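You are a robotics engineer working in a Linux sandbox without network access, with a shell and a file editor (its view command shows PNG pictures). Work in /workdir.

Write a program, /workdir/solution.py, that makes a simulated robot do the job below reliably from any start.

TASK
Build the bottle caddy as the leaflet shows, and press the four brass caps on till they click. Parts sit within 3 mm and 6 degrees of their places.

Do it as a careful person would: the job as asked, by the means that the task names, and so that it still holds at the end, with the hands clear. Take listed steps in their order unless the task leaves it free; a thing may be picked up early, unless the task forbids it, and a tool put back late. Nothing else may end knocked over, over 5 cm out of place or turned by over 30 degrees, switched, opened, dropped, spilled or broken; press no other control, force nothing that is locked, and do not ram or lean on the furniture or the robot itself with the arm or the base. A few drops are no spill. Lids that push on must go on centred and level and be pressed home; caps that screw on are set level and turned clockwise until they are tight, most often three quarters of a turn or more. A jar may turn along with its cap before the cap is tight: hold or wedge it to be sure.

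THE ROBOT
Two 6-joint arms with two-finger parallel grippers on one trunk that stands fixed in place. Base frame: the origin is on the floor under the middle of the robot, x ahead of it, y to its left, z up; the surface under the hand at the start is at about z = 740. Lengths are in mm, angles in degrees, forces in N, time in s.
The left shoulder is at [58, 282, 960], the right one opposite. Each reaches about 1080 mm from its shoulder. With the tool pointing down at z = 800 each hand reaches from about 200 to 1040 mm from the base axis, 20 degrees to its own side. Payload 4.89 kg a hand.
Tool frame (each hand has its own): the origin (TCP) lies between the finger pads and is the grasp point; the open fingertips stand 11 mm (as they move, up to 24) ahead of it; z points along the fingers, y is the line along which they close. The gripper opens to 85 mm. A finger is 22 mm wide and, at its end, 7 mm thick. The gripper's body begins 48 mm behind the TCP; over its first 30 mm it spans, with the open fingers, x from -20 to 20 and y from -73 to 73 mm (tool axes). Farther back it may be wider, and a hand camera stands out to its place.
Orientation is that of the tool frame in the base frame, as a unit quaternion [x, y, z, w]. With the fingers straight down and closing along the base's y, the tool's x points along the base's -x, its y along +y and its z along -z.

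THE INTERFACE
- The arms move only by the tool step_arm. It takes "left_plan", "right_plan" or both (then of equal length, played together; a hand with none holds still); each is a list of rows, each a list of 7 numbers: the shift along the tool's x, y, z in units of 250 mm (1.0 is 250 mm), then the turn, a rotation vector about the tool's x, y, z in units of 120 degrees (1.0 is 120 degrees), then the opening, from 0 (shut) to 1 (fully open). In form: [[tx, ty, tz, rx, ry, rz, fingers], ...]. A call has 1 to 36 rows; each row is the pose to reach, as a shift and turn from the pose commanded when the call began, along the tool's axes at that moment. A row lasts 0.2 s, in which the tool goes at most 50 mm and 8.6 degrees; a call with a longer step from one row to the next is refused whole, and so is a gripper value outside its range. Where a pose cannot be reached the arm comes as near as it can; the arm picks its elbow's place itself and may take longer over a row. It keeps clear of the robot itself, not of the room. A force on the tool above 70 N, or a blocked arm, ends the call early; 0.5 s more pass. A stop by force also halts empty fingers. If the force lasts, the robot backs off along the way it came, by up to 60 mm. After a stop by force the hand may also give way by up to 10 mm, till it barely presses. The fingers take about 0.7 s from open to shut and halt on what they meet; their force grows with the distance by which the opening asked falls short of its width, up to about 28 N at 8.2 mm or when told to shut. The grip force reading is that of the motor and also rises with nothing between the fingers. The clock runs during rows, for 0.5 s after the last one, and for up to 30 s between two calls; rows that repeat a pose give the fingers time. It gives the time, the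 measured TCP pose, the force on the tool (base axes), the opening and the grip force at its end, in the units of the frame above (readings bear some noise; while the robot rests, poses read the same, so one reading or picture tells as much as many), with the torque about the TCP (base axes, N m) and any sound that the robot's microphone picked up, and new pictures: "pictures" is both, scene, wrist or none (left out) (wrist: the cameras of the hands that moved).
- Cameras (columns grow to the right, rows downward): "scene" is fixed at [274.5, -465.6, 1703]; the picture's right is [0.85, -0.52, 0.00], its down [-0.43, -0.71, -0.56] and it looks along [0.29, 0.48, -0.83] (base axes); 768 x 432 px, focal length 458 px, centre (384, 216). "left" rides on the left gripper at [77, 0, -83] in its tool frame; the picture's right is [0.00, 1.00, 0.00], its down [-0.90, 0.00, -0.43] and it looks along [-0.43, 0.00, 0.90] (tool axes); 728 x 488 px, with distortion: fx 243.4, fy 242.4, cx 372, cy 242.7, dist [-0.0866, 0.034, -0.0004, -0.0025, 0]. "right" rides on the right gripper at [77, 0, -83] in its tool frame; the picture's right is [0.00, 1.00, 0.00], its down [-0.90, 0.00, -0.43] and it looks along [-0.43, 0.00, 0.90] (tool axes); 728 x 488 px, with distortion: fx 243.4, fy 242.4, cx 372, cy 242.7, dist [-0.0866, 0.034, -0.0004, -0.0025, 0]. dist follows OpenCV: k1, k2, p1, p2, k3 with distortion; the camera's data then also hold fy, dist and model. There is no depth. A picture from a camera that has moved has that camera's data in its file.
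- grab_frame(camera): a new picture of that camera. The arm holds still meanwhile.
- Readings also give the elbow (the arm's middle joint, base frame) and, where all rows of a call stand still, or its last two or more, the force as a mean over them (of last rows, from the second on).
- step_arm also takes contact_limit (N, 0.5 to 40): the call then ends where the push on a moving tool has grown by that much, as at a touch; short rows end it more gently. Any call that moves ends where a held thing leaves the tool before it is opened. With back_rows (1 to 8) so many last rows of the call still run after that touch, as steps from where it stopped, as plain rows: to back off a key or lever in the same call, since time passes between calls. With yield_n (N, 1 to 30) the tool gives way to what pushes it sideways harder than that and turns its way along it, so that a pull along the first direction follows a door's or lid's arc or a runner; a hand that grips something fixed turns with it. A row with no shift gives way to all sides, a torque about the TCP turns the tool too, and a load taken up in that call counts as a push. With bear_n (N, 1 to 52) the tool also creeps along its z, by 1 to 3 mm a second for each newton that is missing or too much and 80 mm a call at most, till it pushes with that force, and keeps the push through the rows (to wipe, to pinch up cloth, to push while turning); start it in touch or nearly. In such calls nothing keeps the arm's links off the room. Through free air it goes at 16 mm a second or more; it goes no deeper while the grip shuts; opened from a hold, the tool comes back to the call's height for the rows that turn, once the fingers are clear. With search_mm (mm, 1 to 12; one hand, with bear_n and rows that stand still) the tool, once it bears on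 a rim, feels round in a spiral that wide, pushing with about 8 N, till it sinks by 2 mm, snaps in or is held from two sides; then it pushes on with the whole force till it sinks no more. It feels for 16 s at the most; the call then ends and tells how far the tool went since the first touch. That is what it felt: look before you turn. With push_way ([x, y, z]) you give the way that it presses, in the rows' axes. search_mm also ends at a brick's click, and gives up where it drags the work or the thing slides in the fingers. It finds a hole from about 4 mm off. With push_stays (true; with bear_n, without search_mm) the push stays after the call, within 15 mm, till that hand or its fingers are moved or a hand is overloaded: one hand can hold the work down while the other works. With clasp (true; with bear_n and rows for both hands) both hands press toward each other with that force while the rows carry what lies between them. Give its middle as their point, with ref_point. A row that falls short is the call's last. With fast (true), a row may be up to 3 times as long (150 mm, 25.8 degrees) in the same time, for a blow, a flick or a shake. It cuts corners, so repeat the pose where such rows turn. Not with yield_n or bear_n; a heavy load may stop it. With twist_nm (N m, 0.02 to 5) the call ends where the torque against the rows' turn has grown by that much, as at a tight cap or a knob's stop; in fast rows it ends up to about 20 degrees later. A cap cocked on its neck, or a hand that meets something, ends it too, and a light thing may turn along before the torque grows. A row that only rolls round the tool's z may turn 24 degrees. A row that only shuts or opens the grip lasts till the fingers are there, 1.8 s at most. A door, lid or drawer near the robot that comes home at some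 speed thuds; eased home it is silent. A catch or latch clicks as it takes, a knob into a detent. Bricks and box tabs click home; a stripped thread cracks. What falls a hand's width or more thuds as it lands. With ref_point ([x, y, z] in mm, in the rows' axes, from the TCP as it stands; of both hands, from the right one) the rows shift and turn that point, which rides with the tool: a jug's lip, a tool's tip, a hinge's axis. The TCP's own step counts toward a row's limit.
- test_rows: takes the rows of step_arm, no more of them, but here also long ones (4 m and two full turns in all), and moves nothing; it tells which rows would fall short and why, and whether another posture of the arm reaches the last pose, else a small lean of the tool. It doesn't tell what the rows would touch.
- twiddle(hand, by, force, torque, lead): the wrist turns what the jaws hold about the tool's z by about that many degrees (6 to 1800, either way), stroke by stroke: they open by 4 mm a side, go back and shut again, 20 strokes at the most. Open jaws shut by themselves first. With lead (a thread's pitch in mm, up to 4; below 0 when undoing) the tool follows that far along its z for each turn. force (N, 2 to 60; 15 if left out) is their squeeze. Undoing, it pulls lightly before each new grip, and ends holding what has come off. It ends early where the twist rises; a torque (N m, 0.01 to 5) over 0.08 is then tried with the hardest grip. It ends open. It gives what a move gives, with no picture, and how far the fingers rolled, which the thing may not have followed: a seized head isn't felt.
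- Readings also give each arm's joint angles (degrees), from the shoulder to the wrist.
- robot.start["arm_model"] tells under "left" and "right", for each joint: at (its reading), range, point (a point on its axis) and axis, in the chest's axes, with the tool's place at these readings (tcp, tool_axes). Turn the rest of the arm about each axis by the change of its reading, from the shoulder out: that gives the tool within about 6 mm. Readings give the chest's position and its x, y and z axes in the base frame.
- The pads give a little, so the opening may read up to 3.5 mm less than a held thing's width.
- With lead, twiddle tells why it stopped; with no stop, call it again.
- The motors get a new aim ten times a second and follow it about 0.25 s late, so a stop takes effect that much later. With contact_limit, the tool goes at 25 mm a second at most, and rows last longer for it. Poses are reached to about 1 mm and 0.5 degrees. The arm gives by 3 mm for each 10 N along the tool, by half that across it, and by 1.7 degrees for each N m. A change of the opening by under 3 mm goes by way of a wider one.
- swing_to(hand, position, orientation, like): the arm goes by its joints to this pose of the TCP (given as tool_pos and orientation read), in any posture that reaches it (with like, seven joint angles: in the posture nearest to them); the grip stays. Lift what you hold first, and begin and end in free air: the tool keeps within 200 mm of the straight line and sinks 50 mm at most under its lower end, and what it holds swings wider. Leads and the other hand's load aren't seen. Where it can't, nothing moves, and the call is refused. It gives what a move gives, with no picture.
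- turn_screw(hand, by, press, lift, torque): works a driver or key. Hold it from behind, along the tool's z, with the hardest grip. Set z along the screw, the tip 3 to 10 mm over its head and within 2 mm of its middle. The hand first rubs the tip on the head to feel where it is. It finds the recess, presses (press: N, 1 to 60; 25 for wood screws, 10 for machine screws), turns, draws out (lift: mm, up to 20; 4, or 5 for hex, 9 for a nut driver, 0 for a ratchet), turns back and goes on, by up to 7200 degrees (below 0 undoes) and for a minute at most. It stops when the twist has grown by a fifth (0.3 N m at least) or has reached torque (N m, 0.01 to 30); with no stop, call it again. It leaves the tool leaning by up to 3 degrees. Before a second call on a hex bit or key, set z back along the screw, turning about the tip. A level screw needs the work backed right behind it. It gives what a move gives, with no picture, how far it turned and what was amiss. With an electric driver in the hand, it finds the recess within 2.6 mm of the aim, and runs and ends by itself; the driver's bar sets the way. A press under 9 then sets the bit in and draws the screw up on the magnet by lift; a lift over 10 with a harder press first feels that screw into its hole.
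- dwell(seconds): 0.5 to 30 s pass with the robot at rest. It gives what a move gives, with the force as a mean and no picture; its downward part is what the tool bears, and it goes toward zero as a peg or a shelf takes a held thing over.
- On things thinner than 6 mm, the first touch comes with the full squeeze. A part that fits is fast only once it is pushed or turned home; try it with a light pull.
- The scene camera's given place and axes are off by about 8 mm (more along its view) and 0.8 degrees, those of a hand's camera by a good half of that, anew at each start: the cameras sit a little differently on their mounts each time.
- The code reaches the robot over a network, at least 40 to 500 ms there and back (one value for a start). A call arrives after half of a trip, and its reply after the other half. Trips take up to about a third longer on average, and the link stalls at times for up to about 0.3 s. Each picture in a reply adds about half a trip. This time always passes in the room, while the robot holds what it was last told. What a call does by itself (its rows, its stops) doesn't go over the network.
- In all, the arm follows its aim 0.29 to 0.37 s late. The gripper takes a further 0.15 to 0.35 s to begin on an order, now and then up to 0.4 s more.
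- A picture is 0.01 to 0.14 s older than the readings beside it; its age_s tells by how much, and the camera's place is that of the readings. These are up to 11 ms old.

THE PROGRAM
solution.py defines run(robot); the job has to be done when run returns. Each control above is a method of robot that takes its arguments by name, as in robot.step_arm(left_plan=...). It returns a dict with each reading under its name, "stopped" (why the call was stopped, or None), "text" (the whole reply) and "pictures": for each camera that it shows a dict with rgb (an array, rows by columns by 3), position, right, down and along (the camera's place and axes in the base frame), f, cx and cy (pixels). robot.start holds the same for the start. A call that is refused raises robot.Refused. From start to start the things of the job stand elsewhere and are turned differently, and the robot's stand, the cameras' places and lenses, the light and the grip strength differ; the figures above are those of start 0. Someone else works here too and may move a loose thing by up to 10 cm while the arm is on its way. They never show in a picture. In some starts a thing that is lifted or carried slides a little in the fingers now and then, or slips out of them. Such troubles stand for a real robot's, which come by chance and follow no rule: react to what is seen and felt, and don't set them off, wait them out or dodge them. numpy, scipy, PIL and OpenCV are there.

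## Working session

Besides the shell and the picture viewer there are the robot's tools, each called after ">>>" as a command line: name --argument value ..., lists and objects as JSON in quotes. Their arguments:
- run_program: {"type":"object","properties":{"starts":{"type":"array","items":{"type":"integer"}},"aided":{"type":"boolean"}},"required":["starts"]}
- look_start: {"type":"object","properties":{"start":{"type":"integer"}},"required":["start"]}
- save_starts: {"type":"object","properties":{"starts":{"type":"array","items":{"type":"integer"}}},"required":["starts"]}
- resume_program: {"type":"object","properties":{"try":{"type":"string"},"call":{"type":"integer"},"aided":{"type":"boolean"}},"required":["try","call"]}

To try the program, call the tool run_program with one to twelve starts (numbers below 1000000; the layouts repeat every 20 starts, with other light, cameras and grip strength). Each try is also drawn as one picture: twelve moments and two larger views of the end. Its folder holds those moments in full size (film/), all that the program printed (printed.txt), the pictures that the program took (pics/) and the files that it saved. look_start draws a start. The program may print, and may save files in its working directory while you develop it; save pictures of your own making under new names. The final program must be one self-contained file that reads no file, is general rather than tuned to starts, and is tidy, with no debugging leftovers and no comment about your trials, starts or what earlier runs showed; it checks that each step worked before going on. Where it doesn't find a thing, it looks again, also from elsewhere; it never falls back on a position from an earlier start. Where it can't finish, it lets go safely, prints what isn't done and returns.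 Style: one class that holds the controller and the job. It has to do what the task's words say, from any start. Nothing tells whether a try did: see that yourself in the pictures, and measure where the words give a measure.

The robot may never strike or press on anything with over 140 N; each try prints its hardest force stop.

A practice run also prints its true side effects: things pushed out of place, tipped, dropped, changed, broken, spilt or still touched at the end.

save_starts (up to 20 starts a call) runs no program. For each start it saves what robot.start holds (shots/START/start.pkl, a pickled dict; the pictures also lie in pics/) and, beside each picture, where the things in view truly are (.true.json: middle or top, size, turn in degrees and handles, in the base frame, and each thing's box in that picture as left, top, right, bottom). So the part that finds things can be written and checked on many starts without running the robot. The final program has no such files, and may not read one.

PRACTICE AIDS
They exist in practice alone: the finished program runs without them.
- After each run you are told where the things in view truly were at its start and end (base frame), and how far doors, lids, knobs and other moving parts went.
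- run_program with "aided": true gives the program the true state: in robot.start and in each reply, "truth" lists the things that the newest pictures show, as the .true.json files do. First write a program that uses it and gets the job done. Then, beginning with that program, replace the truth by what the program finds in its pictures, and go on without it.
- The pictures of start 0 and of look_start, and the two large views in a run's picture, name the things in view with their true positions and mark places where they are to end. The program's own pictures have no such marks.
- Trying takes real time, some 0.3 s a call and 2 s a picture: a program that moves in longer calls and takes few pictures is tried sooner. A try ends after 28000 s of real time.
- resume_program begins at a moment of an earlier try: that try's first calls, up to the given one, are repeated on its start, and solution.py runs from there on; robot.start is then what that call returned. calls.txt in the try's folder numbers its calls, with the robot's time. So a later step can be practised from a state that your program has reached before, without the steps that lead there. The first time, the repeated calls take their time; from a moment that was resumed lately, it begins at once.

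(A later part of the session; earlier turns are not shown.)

```bash
cd /workdir && cat src/b2_design.py src/c_motion.py
```

```text
# ---------------------------------------------------------------- the leaflet's design

TABLE = 740.0
CORNERS = [(i * POST_X, j * POST_Y) for i, j in SQUARE]

# How the kit is packed.
BOARDS = ("divider", "divider", "short side", "short side", "long side", "long side", "handle")
STOCK = {"rack": [(kind, pose((37 * (k - 3), 0, 10), 90)) for k, kind in enumerate(BOARDS)],
         "stand": [("post", pose((60 * k - 90, 0, 20))) for k in range(4)]}

# The steps in their order, and where on the base the parts of each go.
SEATS = {
    "divider": [pose((side * DIVIDER_X, 0, -GROOVE_DEPTH), 90) for side in (-1, 1)],
    "post": [pose((x, y, 0), 90 * k) for k, (x, y) in enumerate(CORNERS)],
    "long side": [pose((0, side * POST_Y, 0)) for side in (-1, 1)],
    "short side": [pose((side * POST_X, 0, 0), 90) for side in (-1, 1)],
    "handle": [pose()],
    "long rail": [pose((0, side * POST_Y, POST_HEIGHT)) for side in (-1, 1)],
    "short rail": [pose((side * POST_X, 0, POST_HEIGHT), 90) for side in (-1, 1)],
    "cap": [pose((x, y, POST_HEIGHT + RAIL_HEIGHT)) for x, y in CORNERS],
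}


def handling(thickness, place, heights, entry, store=None, turns=(0, 180), symmetry=(0, 180)):
    """How a kind of part is held and fitted. place lies along the part, from its middle toward the
    camera; entry is the height over its seat at which it meets its hole, groove or pin. It can be
    gripped and stored in each of the turns, and fits its seat in each turn of its symmetry."""
    grasps = [pose(yaw=turn) @ hand_pose((-place, 0, height)) for turn in turns for height in heights]
    return SimpleNamespace(thickness=thickness, grasps=grasps, entry=entry, store=store, turns=turns, symmetry=symmetry)


AROUND = tuple(range(0, 360, 30))
HANDLING = {
    "divider": handling(6, 0, (63, 73), GROOVE_DEPTH, "rack"),
    "post": handling(24, 0, [76], TENON, "stand", turns=(0, 90, 180, 270), symmetry=[0]),
    "long side": handling(6, 10, [75], POST_HEIGHT, "rack"),
    "short side": handling(6, 0, [75], POST_HEIGHT, "rack"),
    "handle": handling(9, 0, [166], 89, "rack"),
    "long rail": handling(24, 15, [25.5], DOWEL_TOP - POST_HEIGHT),
    "short rail": handling(24, 32, [25.5], DOWEL_TOP - POST_HEIGHT - 8),
    "cap": handling(20, 0, [26], DOWEL_TOP - POST_HEIGHT - RAIL_HEIGHT, turns=AROUND, symmetry=AROUND),
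}
STORE_DEPTH = {"rack": 21.0, "stand": TENON, None: 0.0}
# Grasps that only serve to get a part out of a tight spot.
SPARE_GRASPS = {
    "long side": [pose(yaw=turn) @ hand_pose((-100 * end, 0, 84), pitch=45 * end) for turn in (0, 180) for end in (-1, 1)],
    "long rail": [hand_pose((place, 0, 26.5), turn) for turn in (0, 180) for place in (-90, -55, 55, 90)],
    "short rail": [hand_pose((place, 0, 26.5), turn) for turn in (0, 180) for place in (-58, 0, 58)],
    "cap": [hand_pose((0, 0, 5.5), turn, -20) @ pose((0, 0, -24)) for turn in AROUND],
}

PARKED = {"left": hand_pose((420, 520, 1050)), "right": hand_pose((420, -520, 1050))}
SURVEY = {"left": [(520, 130), (720, 340), (560, 640), (450, 400)],
          "right": [(720, -380), (720, -90), (440, -90), (440, -380)]}
WORK_AREA = ((250, 1050), (-620, 660))
SEEN = 0.45

class CaddyBuilder:
    """Holds the controller of both arms and the job."""

    def __init__(self, robot):
        self.robot = robot
        self.reply = robot.start
        self.tool, self.width, self.force, self.torque, self.aim, self.opening = {}, {}, {}, {}, {}, {}
        self.mount = {hand: MOUNT for hand in HANDS}
        self.shoulder = {hand: np.add(robot.start["arm_model"][hand]["point"][0], robot.start["chest position"])
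                         for hand in HANDS}
        self.twists = {hand: [] for hand in HANDS}
        self.load = {hand: None for hand in HANDS}
        self.clicked = False
        self.read(robot.start)
        for hand in HANDS:
            self.aim[hand], self.opening[hand] = self.tool[hand], min(85.0, self.width[hand])
        self.things = []
        self.furniture = {kind: self.add(kind) for kind in ("leaflet", "base", "rack", "stand")}
        self.base, self.table = self.furniture["base"], None
        for store, stock in STOCK.items():
            for kind, place in stock:
                self.add(kind, place, self.furniture[store])
        for kind, seats in SEATS.items():
            for _ in seats[len(self.of_kind(kind)):]:
                self.add(kind)

    # ------------------------------------------------------------ controller

    def read(self, reply):
        self.reply = reply
        for hand in HANDS:
            self.tool[hand] = pose(reply[f"{hand}_tool_pos"])
            self.tool[hand][:3, :3] = Rotation.from_quat(reply[f"{hand}_orientation"]).as_matrix()
            self.width[hand] = reply[f"{hand}_gripper_width"]
            self.force[hand] = np.array(reply.get(f"{hand}_mean force", reply[f"{hand}_force"]))
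            self.torque[hand] = np.array(reply[f"{hand}_wrist_torque"])
        heard = reply.get("heard") or ""
        if "snap" in heard or "pop" in heard:
            self.clicked = heard.rfind("snap") > heard.rfind("pop")
        for hand, part in self.load.items():
            if part:
                part.pose = self.tool[hand] @ part.grip
                if self.width[hand] < HANDLING[part.kind].thickness / 2:
                    part.grip = self.load[hand] = None
                    part.lost, self.aim[hand] = True, self.tool[hand]
                    raise RuntimeError("it slipped out of the fingers")

    def view_of(self, hand, picture):
        """A picture with its camera's pose. The tool's reading gives the place; the camera's
        own data give the axes more finely, once their slight steady error is taken out."""
        axes = Rotation.from_matrix(np.c_[picture["right"], picture["down"], picture["along"]] @ MOUNT[:3, :3].T)
        self.twists[hand].append((Rotation.from_matrix(self.tool[hand][:3, :3]) * axes.inv()).as_rotvec())
        tool = self.tool[hand].copy()
        tool[:3, :3] = (Rotation.from_rotvec(np.mean(self.twists[hand][-12:], 0)) * axes).as_matrix()
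        self.tool[hand] = tool
        fingers = bodies_of(gripper_shape(round(self.width[hand])), tool)[:-1] + self.hand_bodies(OTHER[hand])
        loads = [body for part in self.load.values() if part for body in bodies_of(part.form, part.pose)]
        return SimpleNamespace(hand=hand, rgb=picture["rgb"], tool=tool, camera=tool @ self.mount[hand], weight=1.0,
                               fingers=fingers, hands=fingers + loads,
                               focal=(picture["f"], picture.get("fy", picture["f"])),
                               centre=(picture["cx"] - 0.5, picture["cy"] - 0.5), dist=picture.get("dist", np.zeros(5)))

    def look(self, hand):
        return self.view_of(hand, self.robot.grab_frame(camera=hand)["pictures"][hand])

    def heading(self, hand, tool):
        """The direction of the arm's plane when the tool is at a pose."""
        x, y, _ = placed(tool, (0, 0, -242)) - self.shoulder[hand]
        return np.degrees(np.arctan2(y, x) + SIDE[hand] * np.arcsin(min(1, 134 / np.hypot(x, y))))

    def wrist_turn(self, hand, tool):
        return wrapped(yaw_of(tool @ DOWN) - self.heading(hand, tool))

    def spare_reach(self, hand, tool):
        """How much farther the arm could stretch at a pose; negative where it cannot get there."""
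        heading = np.radians(self.heading(hand, tool))
        across = np.array([-np.sin(heading), np.cos(heading), 0])
        link = np.cross(tool[:3, 2], across)
        wrist = placed(tool, (0, 0, -242)) - 100 * link / max(length(link), 1e-6) - self.shoulder[hand]
        stretch = length(wrist - across * (wrist @ across))
        return min(808 - stretch, stretch - 152, 10 * (168 - abs(self.wrist_turn(hand, tool))),
                   10 * (58 + SIDE[hand] * np.degrees(heading)))

    def line(self, hand, start, end, step=45.0, turn=8.0):
        """Poses along a straight line; the wrist turns the way that its range allows."""
        yaws = [yaw_of(end_pose @ DOWN) for end_pose in (start, end)]
        leans = [pose(yaw=-yaw) @ end_pose for yaw, end_pose in zip(yaws, (start, end))]
        swing = (self.wrist_turn(hand, end) - self.wrist_turn(hand, start)
                 + wrapped(self.heading(hand, end) - self.heading(hand, start)))
        lean, shift = offset(*leans) * (0, 0, 0, 1, 1, 1), end[:3, 3] - start[:3, 3]
        count = int(max(length(shift) / step, (abs(swing) + length(lean)) / turn)) + 1
        poses = []
        for share in np.arange(1, count + 1) / count:
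            poses.append(pose(yaw=yaws[0] + share * swing) @ leans[0] @ nudge(share * lean))
            poses[-1][:3, 3] = start[:3, 3] + share * shift
        return poses

    def arrived(self, hand):
        miss = offset(self.aim[hand], self.tool[hand])
        return max(length(miss[:3]), length(miss[3:])) < 6 + 0.4 * length(self.force[hand])

    def play(self, hand, poses, opening=None, **options):
        """Sends poses as rows. Returns why the arm was stopped, or None."""
        if opening is not None:
            self.opening[hand] = opening
        poses = list(poses)
        while poses:
            steps = [offset(self.aim[hand], target) for target in poses[:36]]
            count = next((i for i, step in enumerate(steps) if length(step[3:]) > 170), len(steps))
            rows = [[*map(float, step[:3] / 250), *map(float, step[3:] / 120), float(self.opening[hand] / 85)]
                    for step in steps[:count]]
            self.read(self.robot.step_arm(**{f"{hand}_plan": rows}, pictures="none", **options))
            self.aim[hand], poses = poses[count - 1], poses[count:]
            if not (self.reply["stopped"] or poses or self.arrived(hand)):
                self.read(self.robot.dwell(seconds=0.7))
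            if self.reply["stopped"] or not (poses or self.arrived(hand)):
                self.aim[hand] = self.tool[hand]
                return self.reply["stopped"] or "the pose was not reached"
        return None

    def move(self, hand, *targets, opening=None, step=45.0, turn=8.0, rest=1, **options):
        poses = []
        for target in targets:
            poses += self.line(hand, poses[-1] if poses else self.aim[hand], target, step, turn)
        return self.play(hand, poses + poses[-1:] * rest, opening, **options)

    def grip(self, hand, opening):
        return self.play(hand, [self.aim[hand]] * 2, opening)

    def settle(self, hand, target):
        """Moves to a pose. The arm's error changes from spot to spot, so only half of it is taken out."""
        self.move(hand, target)
        error = self.tool[hand][:3, 3] - target[:3, 3]
        if length(error[:2]) > 0.8:
            self.move(hand, shifted(self.aim[hand], -0.5 * error))

    # ------------------------------------------------------------ the things on the table

    def add(self, kind, matrix=np.eye(4), holder=None):
        """A thing's holder is what it stands in; its grip is its pose in the hand that has it, and
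        its seat is its place on the base once it is built in. It is lost until it has been found."""
        self.things.append(SimpleNamespace(number=len(self.things), kind=kind, form=SHAPES[kind], pose=matrix,
                                           holder=holder, grip=None, seat=None, lost=holder is None))
        return self.things[-1]

    def of_kind(self, kind):
        return [thing for thing in self.things if thing.kind == kind]

    def group(self, thing):
        """A thing with all that stands in it."""
        return [thing] + [other for other in self.things if other.holder is thing]

    def whole(self, thing):
        return compound([(each.form, inverse(thing.pose) @ each.pose) for each in self.group(thing)])

    def put(self, thing, matrix):
        change = matrix @ inverse(thing.pose)
        for each in self.group(thing):
            each.pose = change @ each.pose
        thing.lost = False

    def obstacles(self, *skipped):
        return [body for thing in self.things
                if thing.grip is None and not (thing.holder or thing).lost and all(thing is not s for s in skipped)
                for body in bodies_of(thing.form, thing.pose)]

    # ------------------------------------------------------------ getting about

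    def hand_bodies(self, hand):
        return bodies_of(gripper_shape(round(self.width[hand])), self.tool[hand])

    def surroundings(self, hand):
        """All that a hand has to keep clear of."""
        load = self.load[OTHER[hand]]
        return self.obstacles() + self.hand_bodies(OTHER[hand]) + (bodies_of(load.form, load.pose) if load else [])

    def room(self, hand, tool, bodies):
        """The gap between some bodies or the table, and the hand with its load at a pose."""
        points = gripper_shape(round(max(self.opening[hand], self.width[hand]))).skin
        if self.load[hand]:
            points = np.r_[points, placed(self.load[hand].grip, self.load[hand].form.skin)]
        points = placed(tool, points)
        return min(gap(points, bodies), points[:, 2].min() - TABLE)

    def within_reach(self, hand, tool, spare=3.0):
        """The pose, drawn toward the shoulder as far as it takes for the arm to get there."""
        inward = (self.shoulder[hand] - tool[:3, 3]) * (1, 1, 0)
        for distance in range(0, 200, 5):
            nearer = shifted(tool, inward * distance / length(inward))
            if self.spare_reach(hand, nearer) >= spare:
                return nearer
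        return tool

    def route(self, hand, target):
        """Stops on a free way to a pose: straight there, or up, across and down. None if there is none."""
        start, bodies = self.aim[hand], self.surroundings(hand)

        def free(a, b, margin):
            poses = self.line(hand, a, b, 18, 8)
            return (all(self.spare_reach(hand, tool) > -4 for tool in poses)
                    and all(self.room(hand, tool, bodies) >= margin for tool in poses))

        if free(start, target, 18):
            return [target]
        ends = [min(4, self.room(hand, tool, bodies)) - 2 for tool in (start, target)]
        if ends[1] < -2:
            return None
        for upright, height in product((False, True), np.arange(max(start[2, 3], target[2, 3]), 1200, 20)):
            up, over = (raised(levelled(tool @ DOWN) @ DOWN if upright else tool, height - tool[2, 3])
                        for tool in (start, target))
            up, over = self.within_reach(hand, up, 0), self.within_reach(hand, over, 0)
            if free(up, over, 18) and free(start, up, ends[0]) and free(over, target, ends[1]):
                return [up, over, target]
        return None

    def travel(self, hand, target, opening=None):
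        """Goes to a pose by a free way. Tells whether the hand got there."""
        stops = self.route(hand, target)
        if stops is None:
            return False
        poses = []
        for stop in stops:
            here = poses[-1] if poses else self.aim[hand]
            if length(offset(here, stop)) > 0.5 or stop is target:
                poses += self.line(hand, here, stop, 40) + [stop]
        if self.play(hand, poses):
            return False
        return opening is None or abs(opening - self.opening[hand]) < 1 or not self.grip(hand, opening)

    def go(self, hand, *choices, opening=None):
        """Goes to the first of some poses that it can get to."""
        if not any(self.travel(hand, target, opening) for target in choices):
            raise RuntimeError("the hand found no free way")

    def park(self, hand):
        if length(offset(self.aim[hand], PARKED[hand])) > 10:
            self.go(hand, PARKED[hand], raised(PARKED[hand], 80))

    def take_turn(self, hand):
        """Gets the other hand out of the way."""
        self.park(OTHER[hand])
```

```bash
cd /workdir && cat src/d_job.py
```

```text
    # ------------------------------------------------------------ finding

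    def look_down(self, hand, spots):
        self.take_turn(hand)
        return [self.look(hand) for x, y in spots
                if any(self.travel(hand, self.within_reach(hand, hand_pose((x, y, z), pitch=-20))) for z in (1020, 1080))]

    def look_around(self, point):
        """Views of a spot from all sides."""
        views = []
        for hand in HANDS:
            self.take_turn(hand)
            for azimuth, distance in ((35, 170), (90, 220), (145, 170), (-90, 40)):
                tools = [self.within_reach(hand, looking_at(point, SIDE[hand] * azimuth, distance, rise)) for rise in (300, 360)]
                if any(self.room(hand, tool, self.obstacles()) > 30 and self.travel(hand, tool, 85) for tool in tools):
                    views.append(self.look(hand))
        return views

    def survey(self, shift=(0, 0)):
        return [view for hand in HANDS for view in self.look_down(hand, np.add(SURVEY[hand], shift))]

    def searches(self, thing, views):
        """Views with the area to search in them: those given, else some from above the place
        where a thing was, and then views of the whole table from ever other places."""
        if views:
            yield views, WORK_AREA
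        else:
            x, y, _ = thing.pose[:3, 3]
            spots = [(x + 30, y - 140), (x + 190, y), (x + 30, y + 140)]
            yield self.look_down("left" if y > 40 else "right", spots), ((x - 260, x + 260), (y - 260, y + 260))
        for shift in ((-60, 70), (50, -80), (0, 0)):
            yield self.survey(shift), WORK_AREA

    def sightings(self, thing, views, area):
        """The poses at which the views show such a thing, other than the known ones; the clearest first."""
        others, form, results = self.obstacles(), self.whole(thing), []
        variants = [pose((x, 0, 0), yaw) for x in (0, -37, 37) for yaw in (0, 180)] if thing.kind == "rack" else [pose()]
        for rank, guess in enumerate(candidates(thing.kind, views, area, others)):
            if thing.kind != "leaflet" and abs(yaw_of(inverse(thing.pose) @ guess)) > 90:
                guess = guess @ pose(yaw=180)
            near = clearest(views, placed(guess, thing.form.skin), others, 1 if self.table is None else 2)
            for variant in variants:
                found = fit(near, form, guess @ variant, (7, 7, 2 if self.table is None else 0.3, 0, 0, 2.5), others)
                if found.support > SEEN and found.count > 15:
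                    results.append((found.support - 0.03 * rank, shifted(found.pose, (0, 0, guess[2, 3] - found.pose[2, 3]))))
        poses = []
        for _, matrix in sorted(results, key=lambda result: -result[0]):
            if gap(placed(matrix, thing.form.skin), others) > -4:
                poses.append(matrix)
                others = others + bodies_of(thing.form, matrix)
        return poses

    def find(self, things, views=()):
        """Looks for those of some things that are lost, until all are found."""
        lost = [thing for thing in things if thing.lost]
        for views, area in self.searches(lost[0], views) if lost else ():
            for kind in dict.fromkeys(thing.kind for thing in lost):
                alike = [thing for thing in lost if thing.kind == kind]
                for thing, matrix in zip(alike, self.sightings(alike[0], views, area)):
                    self.put(thing, matrix)
            lost = [thing for thing in lost if thing.lost]
            if not lost:
                return
        if lost:
            raise RuntimeError("not found: " + ", ".join(thing.kind for thing in lost))

    def calibration_views(self, hand):
        side, centre = SIDE[hand], self.base.pose[:3, 3]
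        x, y, _ = centre - self.shoulder[hand]
        ahead = np.degrees(np.arctan2(y, x))
        views = []
        for yaw, pitch, across, distance in ((0, -15, 150, 220), (0, 25, 0, 190), (0, -15, -150, 220), (0, -38, 0, 180),
                                             (-90, -38, 0, 180), (-90, 0, 0, 110), (90, 0, 0, 110), (90, -38, 0, 180),
                                             (160, -10, 0, 150)):
            tool = hand_pose(centre, ahead + side * yaw, pitch) @ pose((-45, side * across, -distance))
            for lift in range(0, 150, 30):
                tried = self.within_reach(hand, raised(tool, lift), 10)
                if self.room(hand, tried, self.obstacles()) >= 35 and self.travel(hand, tried):
                    views.append(self.look(hand))
                    break
        return views

    def calibrate_camera(self, hand):
        """Finds how a camera sits on its hand. Returns the views that it took."""
        for _ in range(3):
            self.find([self.base])
            self.take_turn(hand)
            views = self.calibration_views(hand)
            found = calibrate(views, self.base.pose, self.obstacles(self.base)) if len(views) > 4 else None
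            if found and np.sort(found.supports)[0] > 0.35 and np.median(found.supports) > 0.6:
                self.mount[hand], self.base.pose = found.mount, found.pose
                return views
            self.base.lost = True
        raise RuntimeError(f"the {hand} camera could not be calibrated")

    def turn_posts(self, views):
        """Finds which way the grooves of the posts face; they are all packed alike."""
        posts, merits = self.of_kind("post"), np.zeros(4)
        for post in posts:
            others = self.obstacles(post)
            near = clearest(views, placed(post.pose, post.form.skin), others, 3)
            merits += [fit(near, post.form, post.pose @ pose(yaw=90 * k), (2, 2, 0.5, 0.5, 0.5, 2), others).support
                       for k in range(4)]
        for post in posts:
            post.pose = post.pose @ pose(yaw=90 * merits.argmax())

    def take_stock(self):
        """Finds all things and calibrates both cameras."""
        views = self.survey()
        self.find(self.furniture.values(), views)
        views += self.calibrate_camera("right") + self.calibrate_camera("left")
        for view in views:
            view.camera = view.tool @ self.mount[view.hand]
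        for thing in (self.furniture[kind] for kind in ("leaflet", "rack", "stand")):
            near = clearest(views, placed(thing.pose, thing.form.skin), self.obstacles(*self.group(thing)), 3)
            self.measure(thing, near, (6, 6, 0, 0, 0, 1))
        self.turn_posts(views)
        self.table = ()
        self.find(self.things, views)
        self.table = solid(np.concatenate([placed(thing.pose, thing.form.skin) for thing in self.things]))

    # ------------------------------------------------------------ measuring

    def measure(self, thing, views, spread, point=(0, 0, 0), widen=1):
        """Refines a thing's pose from some views, and tells whether they bear it out. spread holds
        about a point of the thing, and is widened by a factor if the fit is poor."""
        form, others, pivot = self.whole(thing), self.obstacles(*self.group(thing)), thing.pose @ pose(point)
        found = fit(views, form, thing.pose, spread, others, pivot)
        if found.support < 0.7 and widen > 1:
            wider = fit(views, form, thing.pose, np.multiply(spread, widen), others, pivot)
            found = wider if wider.support > found.support + 0.1 else found
        self.last_fit = found
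        seen = found.support > (SEEN if len(self.group(thing)) == 1 else SEEN - 0.12)
        if seen:
            self.put(thing, found.pose)
        return seen

    def measure_base(self, views):
        return self.measure(self.base, views, (2, 2, 0, 0, 0, 1), widen=4)

    def post_watcher(self, hand, goal):
        """Brings the free hand to where its camera sees best how the other one's load goes to a goal."""
        part, watcher, choices = self.load[hand], OTHER[hand], []
        some = part.form.skin[::len(part.form.skin) // 60 + 1]
        points = np.r_[placed(part.pose, some), placed(goal, some)]
        bodies = self.obstacles() + self.hand_bodies(hand)
        for azimuth, rise in product(range(30, 151, 20), (120, 220)):
            tool = looking_at(points.mean(0), SIDE[watcher] * azimuth, 300, rise)
            if self.spare_reach(watcher, tool) > 10 and self.room(watcher, tool, self.surroundings(watcher)) > 30:
                eye = (tool @ MOUNT)[:3, 3]
                facing = abs(self.tool[hand][:3, 1] @ (eye - points.mean(0))) / length(eye - points.mean(0))
                choices.append(((0.3 + facing) * (1 - hidden(eye, points, bodies, -1).mean()), tool))
        return any(self.travel(watcher, tool, 85) for _, tool in sorted(choices, key=lambda choice: -choice[0])[:4])

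    def measure_grip(self, views, part, tool, widen):
        """Where a part sits between the pads; they leave it three ways to slide."""
        bare = [SimpleNamespace(**{**vars(view), "hands": view.fingers}) for view in views]
        spread = np.array([2.0 * widen, 0.2, 2.0 * widen, 0.2, 2.0 * widen, 0.2])
        return fit(bare, part.form, tool @ part.grip, spread, self.obstacles(), tool)

    def update_grip(self, hand, own_view=None):
        """Follows the load if it has slid. The hand's own camera sees it edge on, and counts for little."""
        part, views = self.load[hand], [own_view or self.look(hand), self.look(OTHER[hand])]
        views[0] = SimpleNamespace(**{**vars(views[0]), "weight": 0.03})
        found = self.measure_grip(views, part, self.tool[hand], 1)
        if found.support < 0.8:
            wider = self.measure_grip(views, part, self.tool[hand], 4)
            found = wider if wider.support > found.support + 0.1 else found
        grip = inverse(self.tool[hand]) @ found.pose
        change = offset(np.eye(4), grip @ inverse(part.grip))
        if found.support > SEEN and max(abs(change[0]) / 1.0, abs(change[2]) / 1.5, abs(change[4]) / 0.8) > 1:
            part.grip, part.pose = grip, found.pose

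    def anchors(self, kind, seat):
        """The built parts that a part is to slide into or onto, each with the point of it that counts."""
        if kind == "handle":
            return [(divider, (0, 0, 77)) for divider in self.of_kind("divider")]
        if kind in ("divider", "post"):
            return []
        posts = sorted(self.of_kind("post"), key=lambda post: length(post.seat[:2, 3] - seat[:2, 3]))
        height = POST_HEIGHT if "side" in kind else DOWEL_TOP
        return [(post, (0, 0, height)) for post in posts[:1 if kind == "cap" else 2]]

    def goal_for(self, kind, seat):
        """A seat's pose in the room, moved to suit the way that its anchors really stand."""
        goal, anchors = self.base.pose @ seat, self.anchors(kind, seat)
        if not anchors:
            return goal
        meant = np.array([placed(self.base.pose @ thing.seat, point) for thing, point in anchors])
        real = np.array([placed(thing.pose, point) for thing, point in anchors])
        headings = [np.angle(complex(*(points[-1] - points[0])[:2]), deg=True) for points in (meant, real)]
        return shifted(goal, (real - meant).mean(0) * (1, 1, 0)) @ pose(yaw=wrapped(headings[1] - headings[0]))

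    # ------------------------------------------------------------ planning

    def opening_for(self, part):
        return HANDLING[part.kind].thickness + (16 if part.kind in ("post", "cap") else 14)

    def cost_at(self, hand, tool, opening, bodies, lift):
        """How awkward it is to hold the hand at a pose and above it; infinite if it cannot be done."""
        spare = min(self.spare_reach(hand, raised(tool, height)) for height in (0, lift))
        if spare < 2:
            return np.inf
        points = gripper_shape(round(opening)).skin
        room = min(gap(placed(raised(tool, height), points), bodies, 25) for height in (0, 30, 70))
        if room < 0.5:
            return np.inf
        return (self.wrist_turn(hand, tool) / 90) ** 2 + 20 / spare + 25 / room

    def holds(self, part, place, grasps, bodies=None):
        """The ways to take hold of a part at a place, with the fingers well open or, in a tight spot, barely."""
        bodies = self.obstacles(part) if bodies is None else bodies
        for hand, grasp in product(HANDS, grasps):
            for opening, penalty in ((self.opening_for(part), 0), (HANDLING[part.kind].thickness + 6, 6)):
                depth = depth_of(part.form, grasp)
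                cost = self.cost_at(hand, levelled(place) @ grasp, opening, bodies, depth + 15) + penalty + 400 / depth
                if cost < np.inf:
                    yield SimpleNamespace(part=part, hand=hand, grasp=grasp, opening=opening, cost=cost)

    def plan(self, holds, goal, turns, lift):
        """The handiest of some holds for bringing a part to a pose, in one of some turns; or None."""
        costs, plans = {}, []
        for hold, turn in product(holds, turns):
            tool = goal @ pose(yaw=turn) @ hold.grasp
            key = (hold.hand, *(tool[:3].round(1) + 0.0).flat)
            if key not in costs:
                costs[key] = self.cost_at(hold.hand, tool, self.opening_for(hold.part), self.obstacles(hold.part), lift)
            if costs[key] < np.inf:
                plans.append(SimpleNamespace(**{**vars(hold), "cost": hold.cost + costs[key], "turn": pose(yaw=turn)}))
        return min(plans, key=lambda plan: plan.cost, default=None)

    def plan_seat(self, part, place, seat):
        how = HANDLING[part.kind]
        return self.plan(self.holds(part, place, how.grasps), self.base.pose @ seat, how.symmetry, how.entry + 15)

    def walled_in(self, part, place):
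        """Whether the finished caddy would keep both hands from a part at a place on the table."""
        bodies = bodies_of(SHAPES["finished caddy"], self.base.pose)
        bodies += [body for thing in self.furniture.values() for body in bodies_of(thing.form, thing.pose)]
        return all(hold.cost > 12 + 400 / depth_of(part.form, hold.grasp) for hold in self.holds(part, place, HANDLING[part.kind].grasps, bodies))

    def free_places(self, part):
        """Where a part can be left: empty places of its store, else on the table; those midway between the arms first."""
        how, others = HANDLING[part.kind], [thing for thing in self.things if thing is not part]
        if how.store:
            places = [self.furniture[how.store].pose @ place for kind, place in STOCK[how.store]
                      if HANDLING[kind].thickness == how.thickness]
        else:
            places = [pose((x, y, TABLE), yaw) for x in range(360, 760, 25) for y in range(-400, 400, 25)
                      for yaw in ((0,) if part.kind == "cap" else (0, 90, 45, 135))]
        bodies = self.obstacles(part)
        for place in sorted(places, key=lambda place: length(place[:2, 3] - (500, 0))):
            if how.store:
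                if all(length(thing.pose[:3, 3] - place[:3, 3]) > 8 for thing in others):
                    yield place
            else:
                points = placed(raised(place, 1), part.form.skin)
                if encloses(self.table, points) and gap(points, bodies) > 30 and not self.walled_in(part, place):
                    yield place

    # ------------------------------------------------------------ handling

    def grasp_pose(self, part, grasp):
        """The hand's pose for a grasp; a part that leans is taken as if it stood straight under it."""
        return pose(placed(part.pose, grasp[:3, 3]), yaw_of(part.pose)) @ pose(-grasp[:3, 3]) @ grasp

    def sight(self, hand, part, grasp, opening):
        """Comes down over a part and measures it from two heights."""
        top = (0, 0, part.form.skin[:, 2].max())
        spread = (3, 3, 0.5, 0, 0, 0) if part.kind == "cap" else (3, 3, 0.5, 1, 0.3, 2) if part.holder else (3, 3, 0.5, 0, 0, 2)
        views = []
        for height in depth_of(part.form, grasp) + np.array([85, 30]):
            above = [self.within_reach(hand, raised(self.grasp_pose(part, grasp), height + more)) for more in (0, 30)]
            self.go(hand, *above, opening=opening)
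            views.append(self.look(hand))
            seen = self.measure(part, views, spread, top, widen=3)
            if not seen and (len(views) == 2 or not part.holder and self.last_fit.count > 15):
                (part.holder or part).lost = True
                raise RuntimeError("it is not where it was")

    def pick(self, plan):
        hand, part, grasp, how = plan.hand, plan.part, plan.grasp, HANDLING[plan.part.kind]
        self.take_turn(hand)
        self.sight(hand, part, grasp, plan.opening)
        hover = max(22, depth_of(part.form, grasp) + 5)
        self.settle(hand, raised(self.grasp_pose(part, grasp), hover))
        blocked = self.move(hand, raised(self.aim[hand], -hover), contact_limit=5)
        if not blocked:
            self.grip(hand, 0)
        if blocked or abs(self.width[hand] - how.thickness + 0.7) > 2.5:
            self.release(hand, plan.opening)
            raise RuntimeError("the fingers did not get hold of it")
        lift = max(35, how.entry + 12) if part.holder is self.base else 35
        slid = offset(self.tool[hand], part.pose @ grasp) * (1, 0, 1, 0, 1, 0)
        part.grip = nudge(slid) @ inverse(grasp)
        part.holder, self.load[hand] = None, part
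        self.move(hand, raised(self.aim[hand], lift), step=12)

    def release(self, hand, opening):
        """Lets go, at first only by a crack so that the part comes to rest upright, and withdraws."""
        if self.load[hand]:
            self.load[hand].grip = None
            self.load[hand] = None
        self.play(hand, [self.aim[hand]] * 6, self.width[hand] + 3.5)
        self.grip(hand, opening)
        self.move(hand, raised(self.aim[hand], 70), step=20)

    def beside(self, hand, tool, across, back=0):
        """Poses to either side of a pose."""
        return [self.within_reach(hand, tool @ pose((0, side * across, -back))) for side in (-1, 1)]

    def aim_at(self, hand, seat):
        """Carries the load to its seat, and measures the caddy and the grip from there."""
        part = self.load[hand]
        anchors, views = self.anchors(part.kind, seat), []
        for across, height in ((70, 70), (0, 22)):
            tool = raised(self.goal_for(part.kind, seat), HANDLING[part.kind].entry + height) @ inverse(part.grip)
            choices = sorted(self.beside(hand, tool, across), reverse=bool(anchors),
                             key=lambda choice: length(choice[:2, 3] - self.base.pose[:2, 3]))
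            self.go(hand, *choices, self.within_reach(hand, raised(tool, 15)))
            views.append(self.look(hand))
            if not self.measure_base(views) and self.last_fit.count > 100:
                self.move(hand, self.within_reach(hand, raised(self.aim[hand], 100)))
                self.base.lost = True
                raise RuntimeError("the base is not where it was")
            for thing, point in anchors:
                self.measure(thing, views, (1, 1, 0.05, 0.7, 0.7, 1), point)
        goal = self.goal_for(part.kind, seat)
        self.post_watcher(hand, goal)
        self.update_grip(hand, views[-1])
        return goal

    def height_over(self, hand, goal):
        return self.load[hand].pose[2, 3] - goal[2, 3]

    def lower(self, hand, goal, height, speed, push=4):
        """Lowers the load toward a height over its goal. Tells whether a push stopped it."""
        drop = self.height_over(hand, goal) - height
        return drop > 0 and bool(self.move(hand, raised(self.aim[hand], -drop), step=speed / 5, contact_limit=push))

    def wiggle(self, hand, radius):
        """Presses lightly and goes round in small circles. Returns the push that is left."""
        centre = raised(self.aim[hand], min(0, self.tool[hand][2, 3] - 1.5 - self.aim[hand][2, 3]))
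        angles = np.linspace(0, 3.5 * np.pi, 21) if radius else []
        circles = [shifted(centre, radius * min(1, 0.3 + a / 4) * np.array([np.cos(a), np.sin(a), 0])) for a in angles]
        self.play(hand, circles + [centre] * 4)
        return self.force[hand][2]

    def rock_in(self, hand, goal, aside):
        """Sets a short rail between the long ones, one end after the other, each drawn clear of its shoulder."""
        stops = [shifted(goal @ pose((along, 0, height), pitch=pitch), 3 * np.asarray(aside)) @ inverse(self.load[hand].grip)
                 for along, height, pitch in ((-2.5, 12, 2.2), (-2.5, 7.5, 2.2), (2.5, 7.5, 2.2), (2.5, 3.5, 0))]
        if not self.move(hand, *stops, step=1.2, turn=0.7, contact_limit=8):
            self.move(hand, raised(goal, 3) @ inverse(self.load[hand].grip), step=2)

    def slide_in(self, hand, goal, entry, aside):
        """Lowers the load until it rests at its goal, or on a rim that wiggling does not clear. Once
        it is in its guides it is kept a little aside, away from the parts that it has to pass."""
        self.play(hand, [self.aim[hand]] * 3)
        free = self.force[hand][2]
        for _ in range(7):
            if not self.lower(hand, goal, entry - 5, 6):
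                if length(aside) and self.load[hand].kind == "short rail":
                    self.rock_in(hand, goal, aside)
                elif length(aside):
                    self.move(hand, shifted(self.aim[hand], aside))
                aside = (0, 0, 0)
                if not self.lower(hand, goal, 3, 15):
                    self.lower(hand, goal, -6, 6)
            if self.clicked or self.height_over(hand, goal) < 1.5:
                return
            if all(self.wiggle(hand, radius) - free > 1.5 or self.clicked for radius in (0, 1.5, 2.8)):
                return

    def misfit(self, part, goal):
        """How far a part is from a goal at its middle, and how far too high at its highest corner."""
        errors = placed(inverse(goal) @ part.pose, part.form.corners) - part.form.corners
        return length(errors.mean(0)), errors[:, 2].max()

    def insert(self, hand, goal, entry, aside=(0, 0, 0), click=False):
        """Brings the load down to its goal; where it meets a rim, it is lifted and tried a little aside."""
        part, height = self.load[hand], entry
        self.clicked = False
        for along, across in ((0, 0), (0, 0), (0, 1.2), (0, -1.2), (1.5, 0), (-1.5, 0)):
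            self.settle(hand, raised(goal @ pose((along, across, 0)), height + 3) @ inverse(part.grip))
            self.slide_in(hand, goal, height, aside)
            for push in (7, 10) if click else ():
                if not self.clicked and self.height_over(hand, goal) < 5:
                    self.lower(hand, goal, -8, 4, push)
            if not self.clicked and abs(self.height_over(hand, goal)) > 2.2:
                self.update_grip(hand)
            rise = self.misfit(part, goal)[1]
            if self.clicked if click else rise < 3:
                return
            height = entry if click or rise > entry - 12 else rise + 2
            self.move(hand, raised(self.aim[hand], max(4, height + 6 - self.height_over(hand, goal))))
        self.move(hand, raised(self.aim[hand], entry + 12 - self.height_over(hand, goal)), step=10)
        raise RuntimeError("it did not go in")

    def put_down(self, hand, place):
        part = self.load[hand]
        store = HANDLING[part.kind].store
        self.go(hand, raised(place, STORE_DEPTH[store] + 22) @ inverse(part.grip))
        self.post_watcher(hand, place)
        self.update_grip(hand)
        self.insert(hand, place, STORE_DEPTH[store])
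        self.release(hand, self.opening_for(part))
        part.pose, part.holder = place, self.furniture.get(store)

    def empty_hands(self):
        """Puts down what a hand still holds, so that it can be gripped afresh."""
        for hand, part in self.load.items():
            for place in self.free_places(part) if part else ():
                bodies, opening = self.obstacles(), self.opening_for(part)
                places = [place @ pose(yaw=turn) for turn in HANDLING[part.kind].turns]
                costs = [self.cost_at(hand, each @ inverse(part.grip), opening, bodies, 50) for each in places]
                if min(costs) < np.inf:
                    self.put_down(hand, places[np.argmin(costs)])
                    break
            if self.load[hand]:
                raise RuntimeError("there is no place to put it down")

    # ------------------------------------------------------------ the job

    def relay(self, part, seat=None):
        """Moves a part to a free place; with a seat, to one from which a hand can take it there."""
        how = HANDLING[part.kind]
        choices = [list(self.holds(part, part.pose, grasps)) for grasps in (how.grasps, SPARE_GRASPS.get(part.kind, ()))]
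        for place in islice(self.free_places(part), 40) if any(choices) else ():
            if seat is None or self.plan_seat(part, place, seat):
                for plan in filter(None, (self.plan(holds, place, how.turns, 50) for holds in choices)):
                    self.pick(plan)
                    self.put_down(plan.hand, place @ plan.turn)
                    return True
        return False

    def make_room(self):
        """Moves parts away from the base while they can still be got at."""
        for part in self.things:
            if part.kind in SEATS and part.holder is None and self.walled_in(part, part.pose):
                self.relay(part)

    def choose(self, kind, seat):
        """The handiest plan for a seat. A part that is there already, but sits badly, goes first."""
        parts = [part for part in self.of_kind(kind) if part.seat is None]
        parts = [part for part in parts if part.holder is self.base] or parts
        for last_try in (False, True):
            plans = [plan for plan in (self.plan_seat(part, part.pose, seat) for part in parts) if plan]
            if plans:
                return min(plans, key=lambda plan: plan.cost)
            if last_try or not any(self.relay(part, seat) for part in parts):
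                raise RuntimeError("no hand can bring it to its place")

    def sits_well(self, hand, part, seat):
        """Looks at a part that has been let go: with the watching hand, and if need be from two more sides."""
        spread = (1.5, 1.5, 1.5, 0, 0, 0) if part.kind == "cap" else (1.5, 1.0, 2, 1.2, 1.2, 0.7)
        views = [self.look(OTHER[hand])]
        for tool in [None] + self.beside(hand, self.aim[hand], 90, 30):
            if tool is not None:
                self.take_turn(hand)
                if not self.travel(hand, tool):
                    continue
                views.append(self.look(hand))
            self.measure_base(views)
            if self.measure(part, views, spread, (0, 0, part.form.corners[:, 2].max()), widen=4):
                distance, rise = self.misfit(part, self.base.pose @ seat)
                if distance < 2.8 and rise < 3.3:
                    return True
        return False

    def install(self, kind, seat):
        """Brings a part to a seat, and checks that it sits there."""
        self.empty_hands()
        self.find(self.things)
        self.make_room()
        plan = self.choose(kind, seat)
        hand, part, seat = plan.hand, plan.part, seat @ plan.turn
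        self.pick(plan)
        goal = self.aim_at(hand, seat)
        outward = (goal[:3, 3] - self.base.pose[:3, 3]) * (1, 1, 0)
        aside = 0.8 * outward / length(outward) if "side" in kind or "rail" in kind else (0, 0, 0)
        self.insert(hand, goal, HANDLING[kind].entry, aside, click=kind == "cap")
        self.release(hand, self.opening_for(part))
        part.pose, part.holder = goal, self.base
        if kind == "cap" and not self.clicked or not self.sits_well(hand, part, seat):
            raise RuntimeError("it does not sit well")
        part.seat = seat

    def persist(self, name, step, *arguments):
        """Does a step, and begins it anew where it went wrong. Tells whether it got done."""
        for _ in range(5):
            try:
                step(*arguments)
                return True
            except (RuntimeError, self.robot.Refused) as trouble:
                print(f"{name}: {trouble}")
        return False

    def build(self):
        """Takes the leaflet's steps in their order, as far as they succeed."""
        if not self.persist("finding the parts", self.take_stock):
            return
        for kind, seats in SEATS.items():
            for seat in sorted(seats, key=lambda seat: -length((self.base.pose @ seat)[:3, 3] - self.shoulder["right"])):
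                if not self.persist(kind, self.install, kind, seat):
                    return

    def finish(self):
        """Lets go, takes the hands away and tells what is not done."""
        self.persist("letting go", self.empty_hands)
        for hand in HANDS:
            self.persist("parking", self.park, hand)
        left = [thing.kind for thing in self.things if thing.kind in SEATS and thing.seat is None]
        print("Not done, still to be fitted: " + ", ".join(left) if left else "The caddy is built and all four caps clicked.")
```

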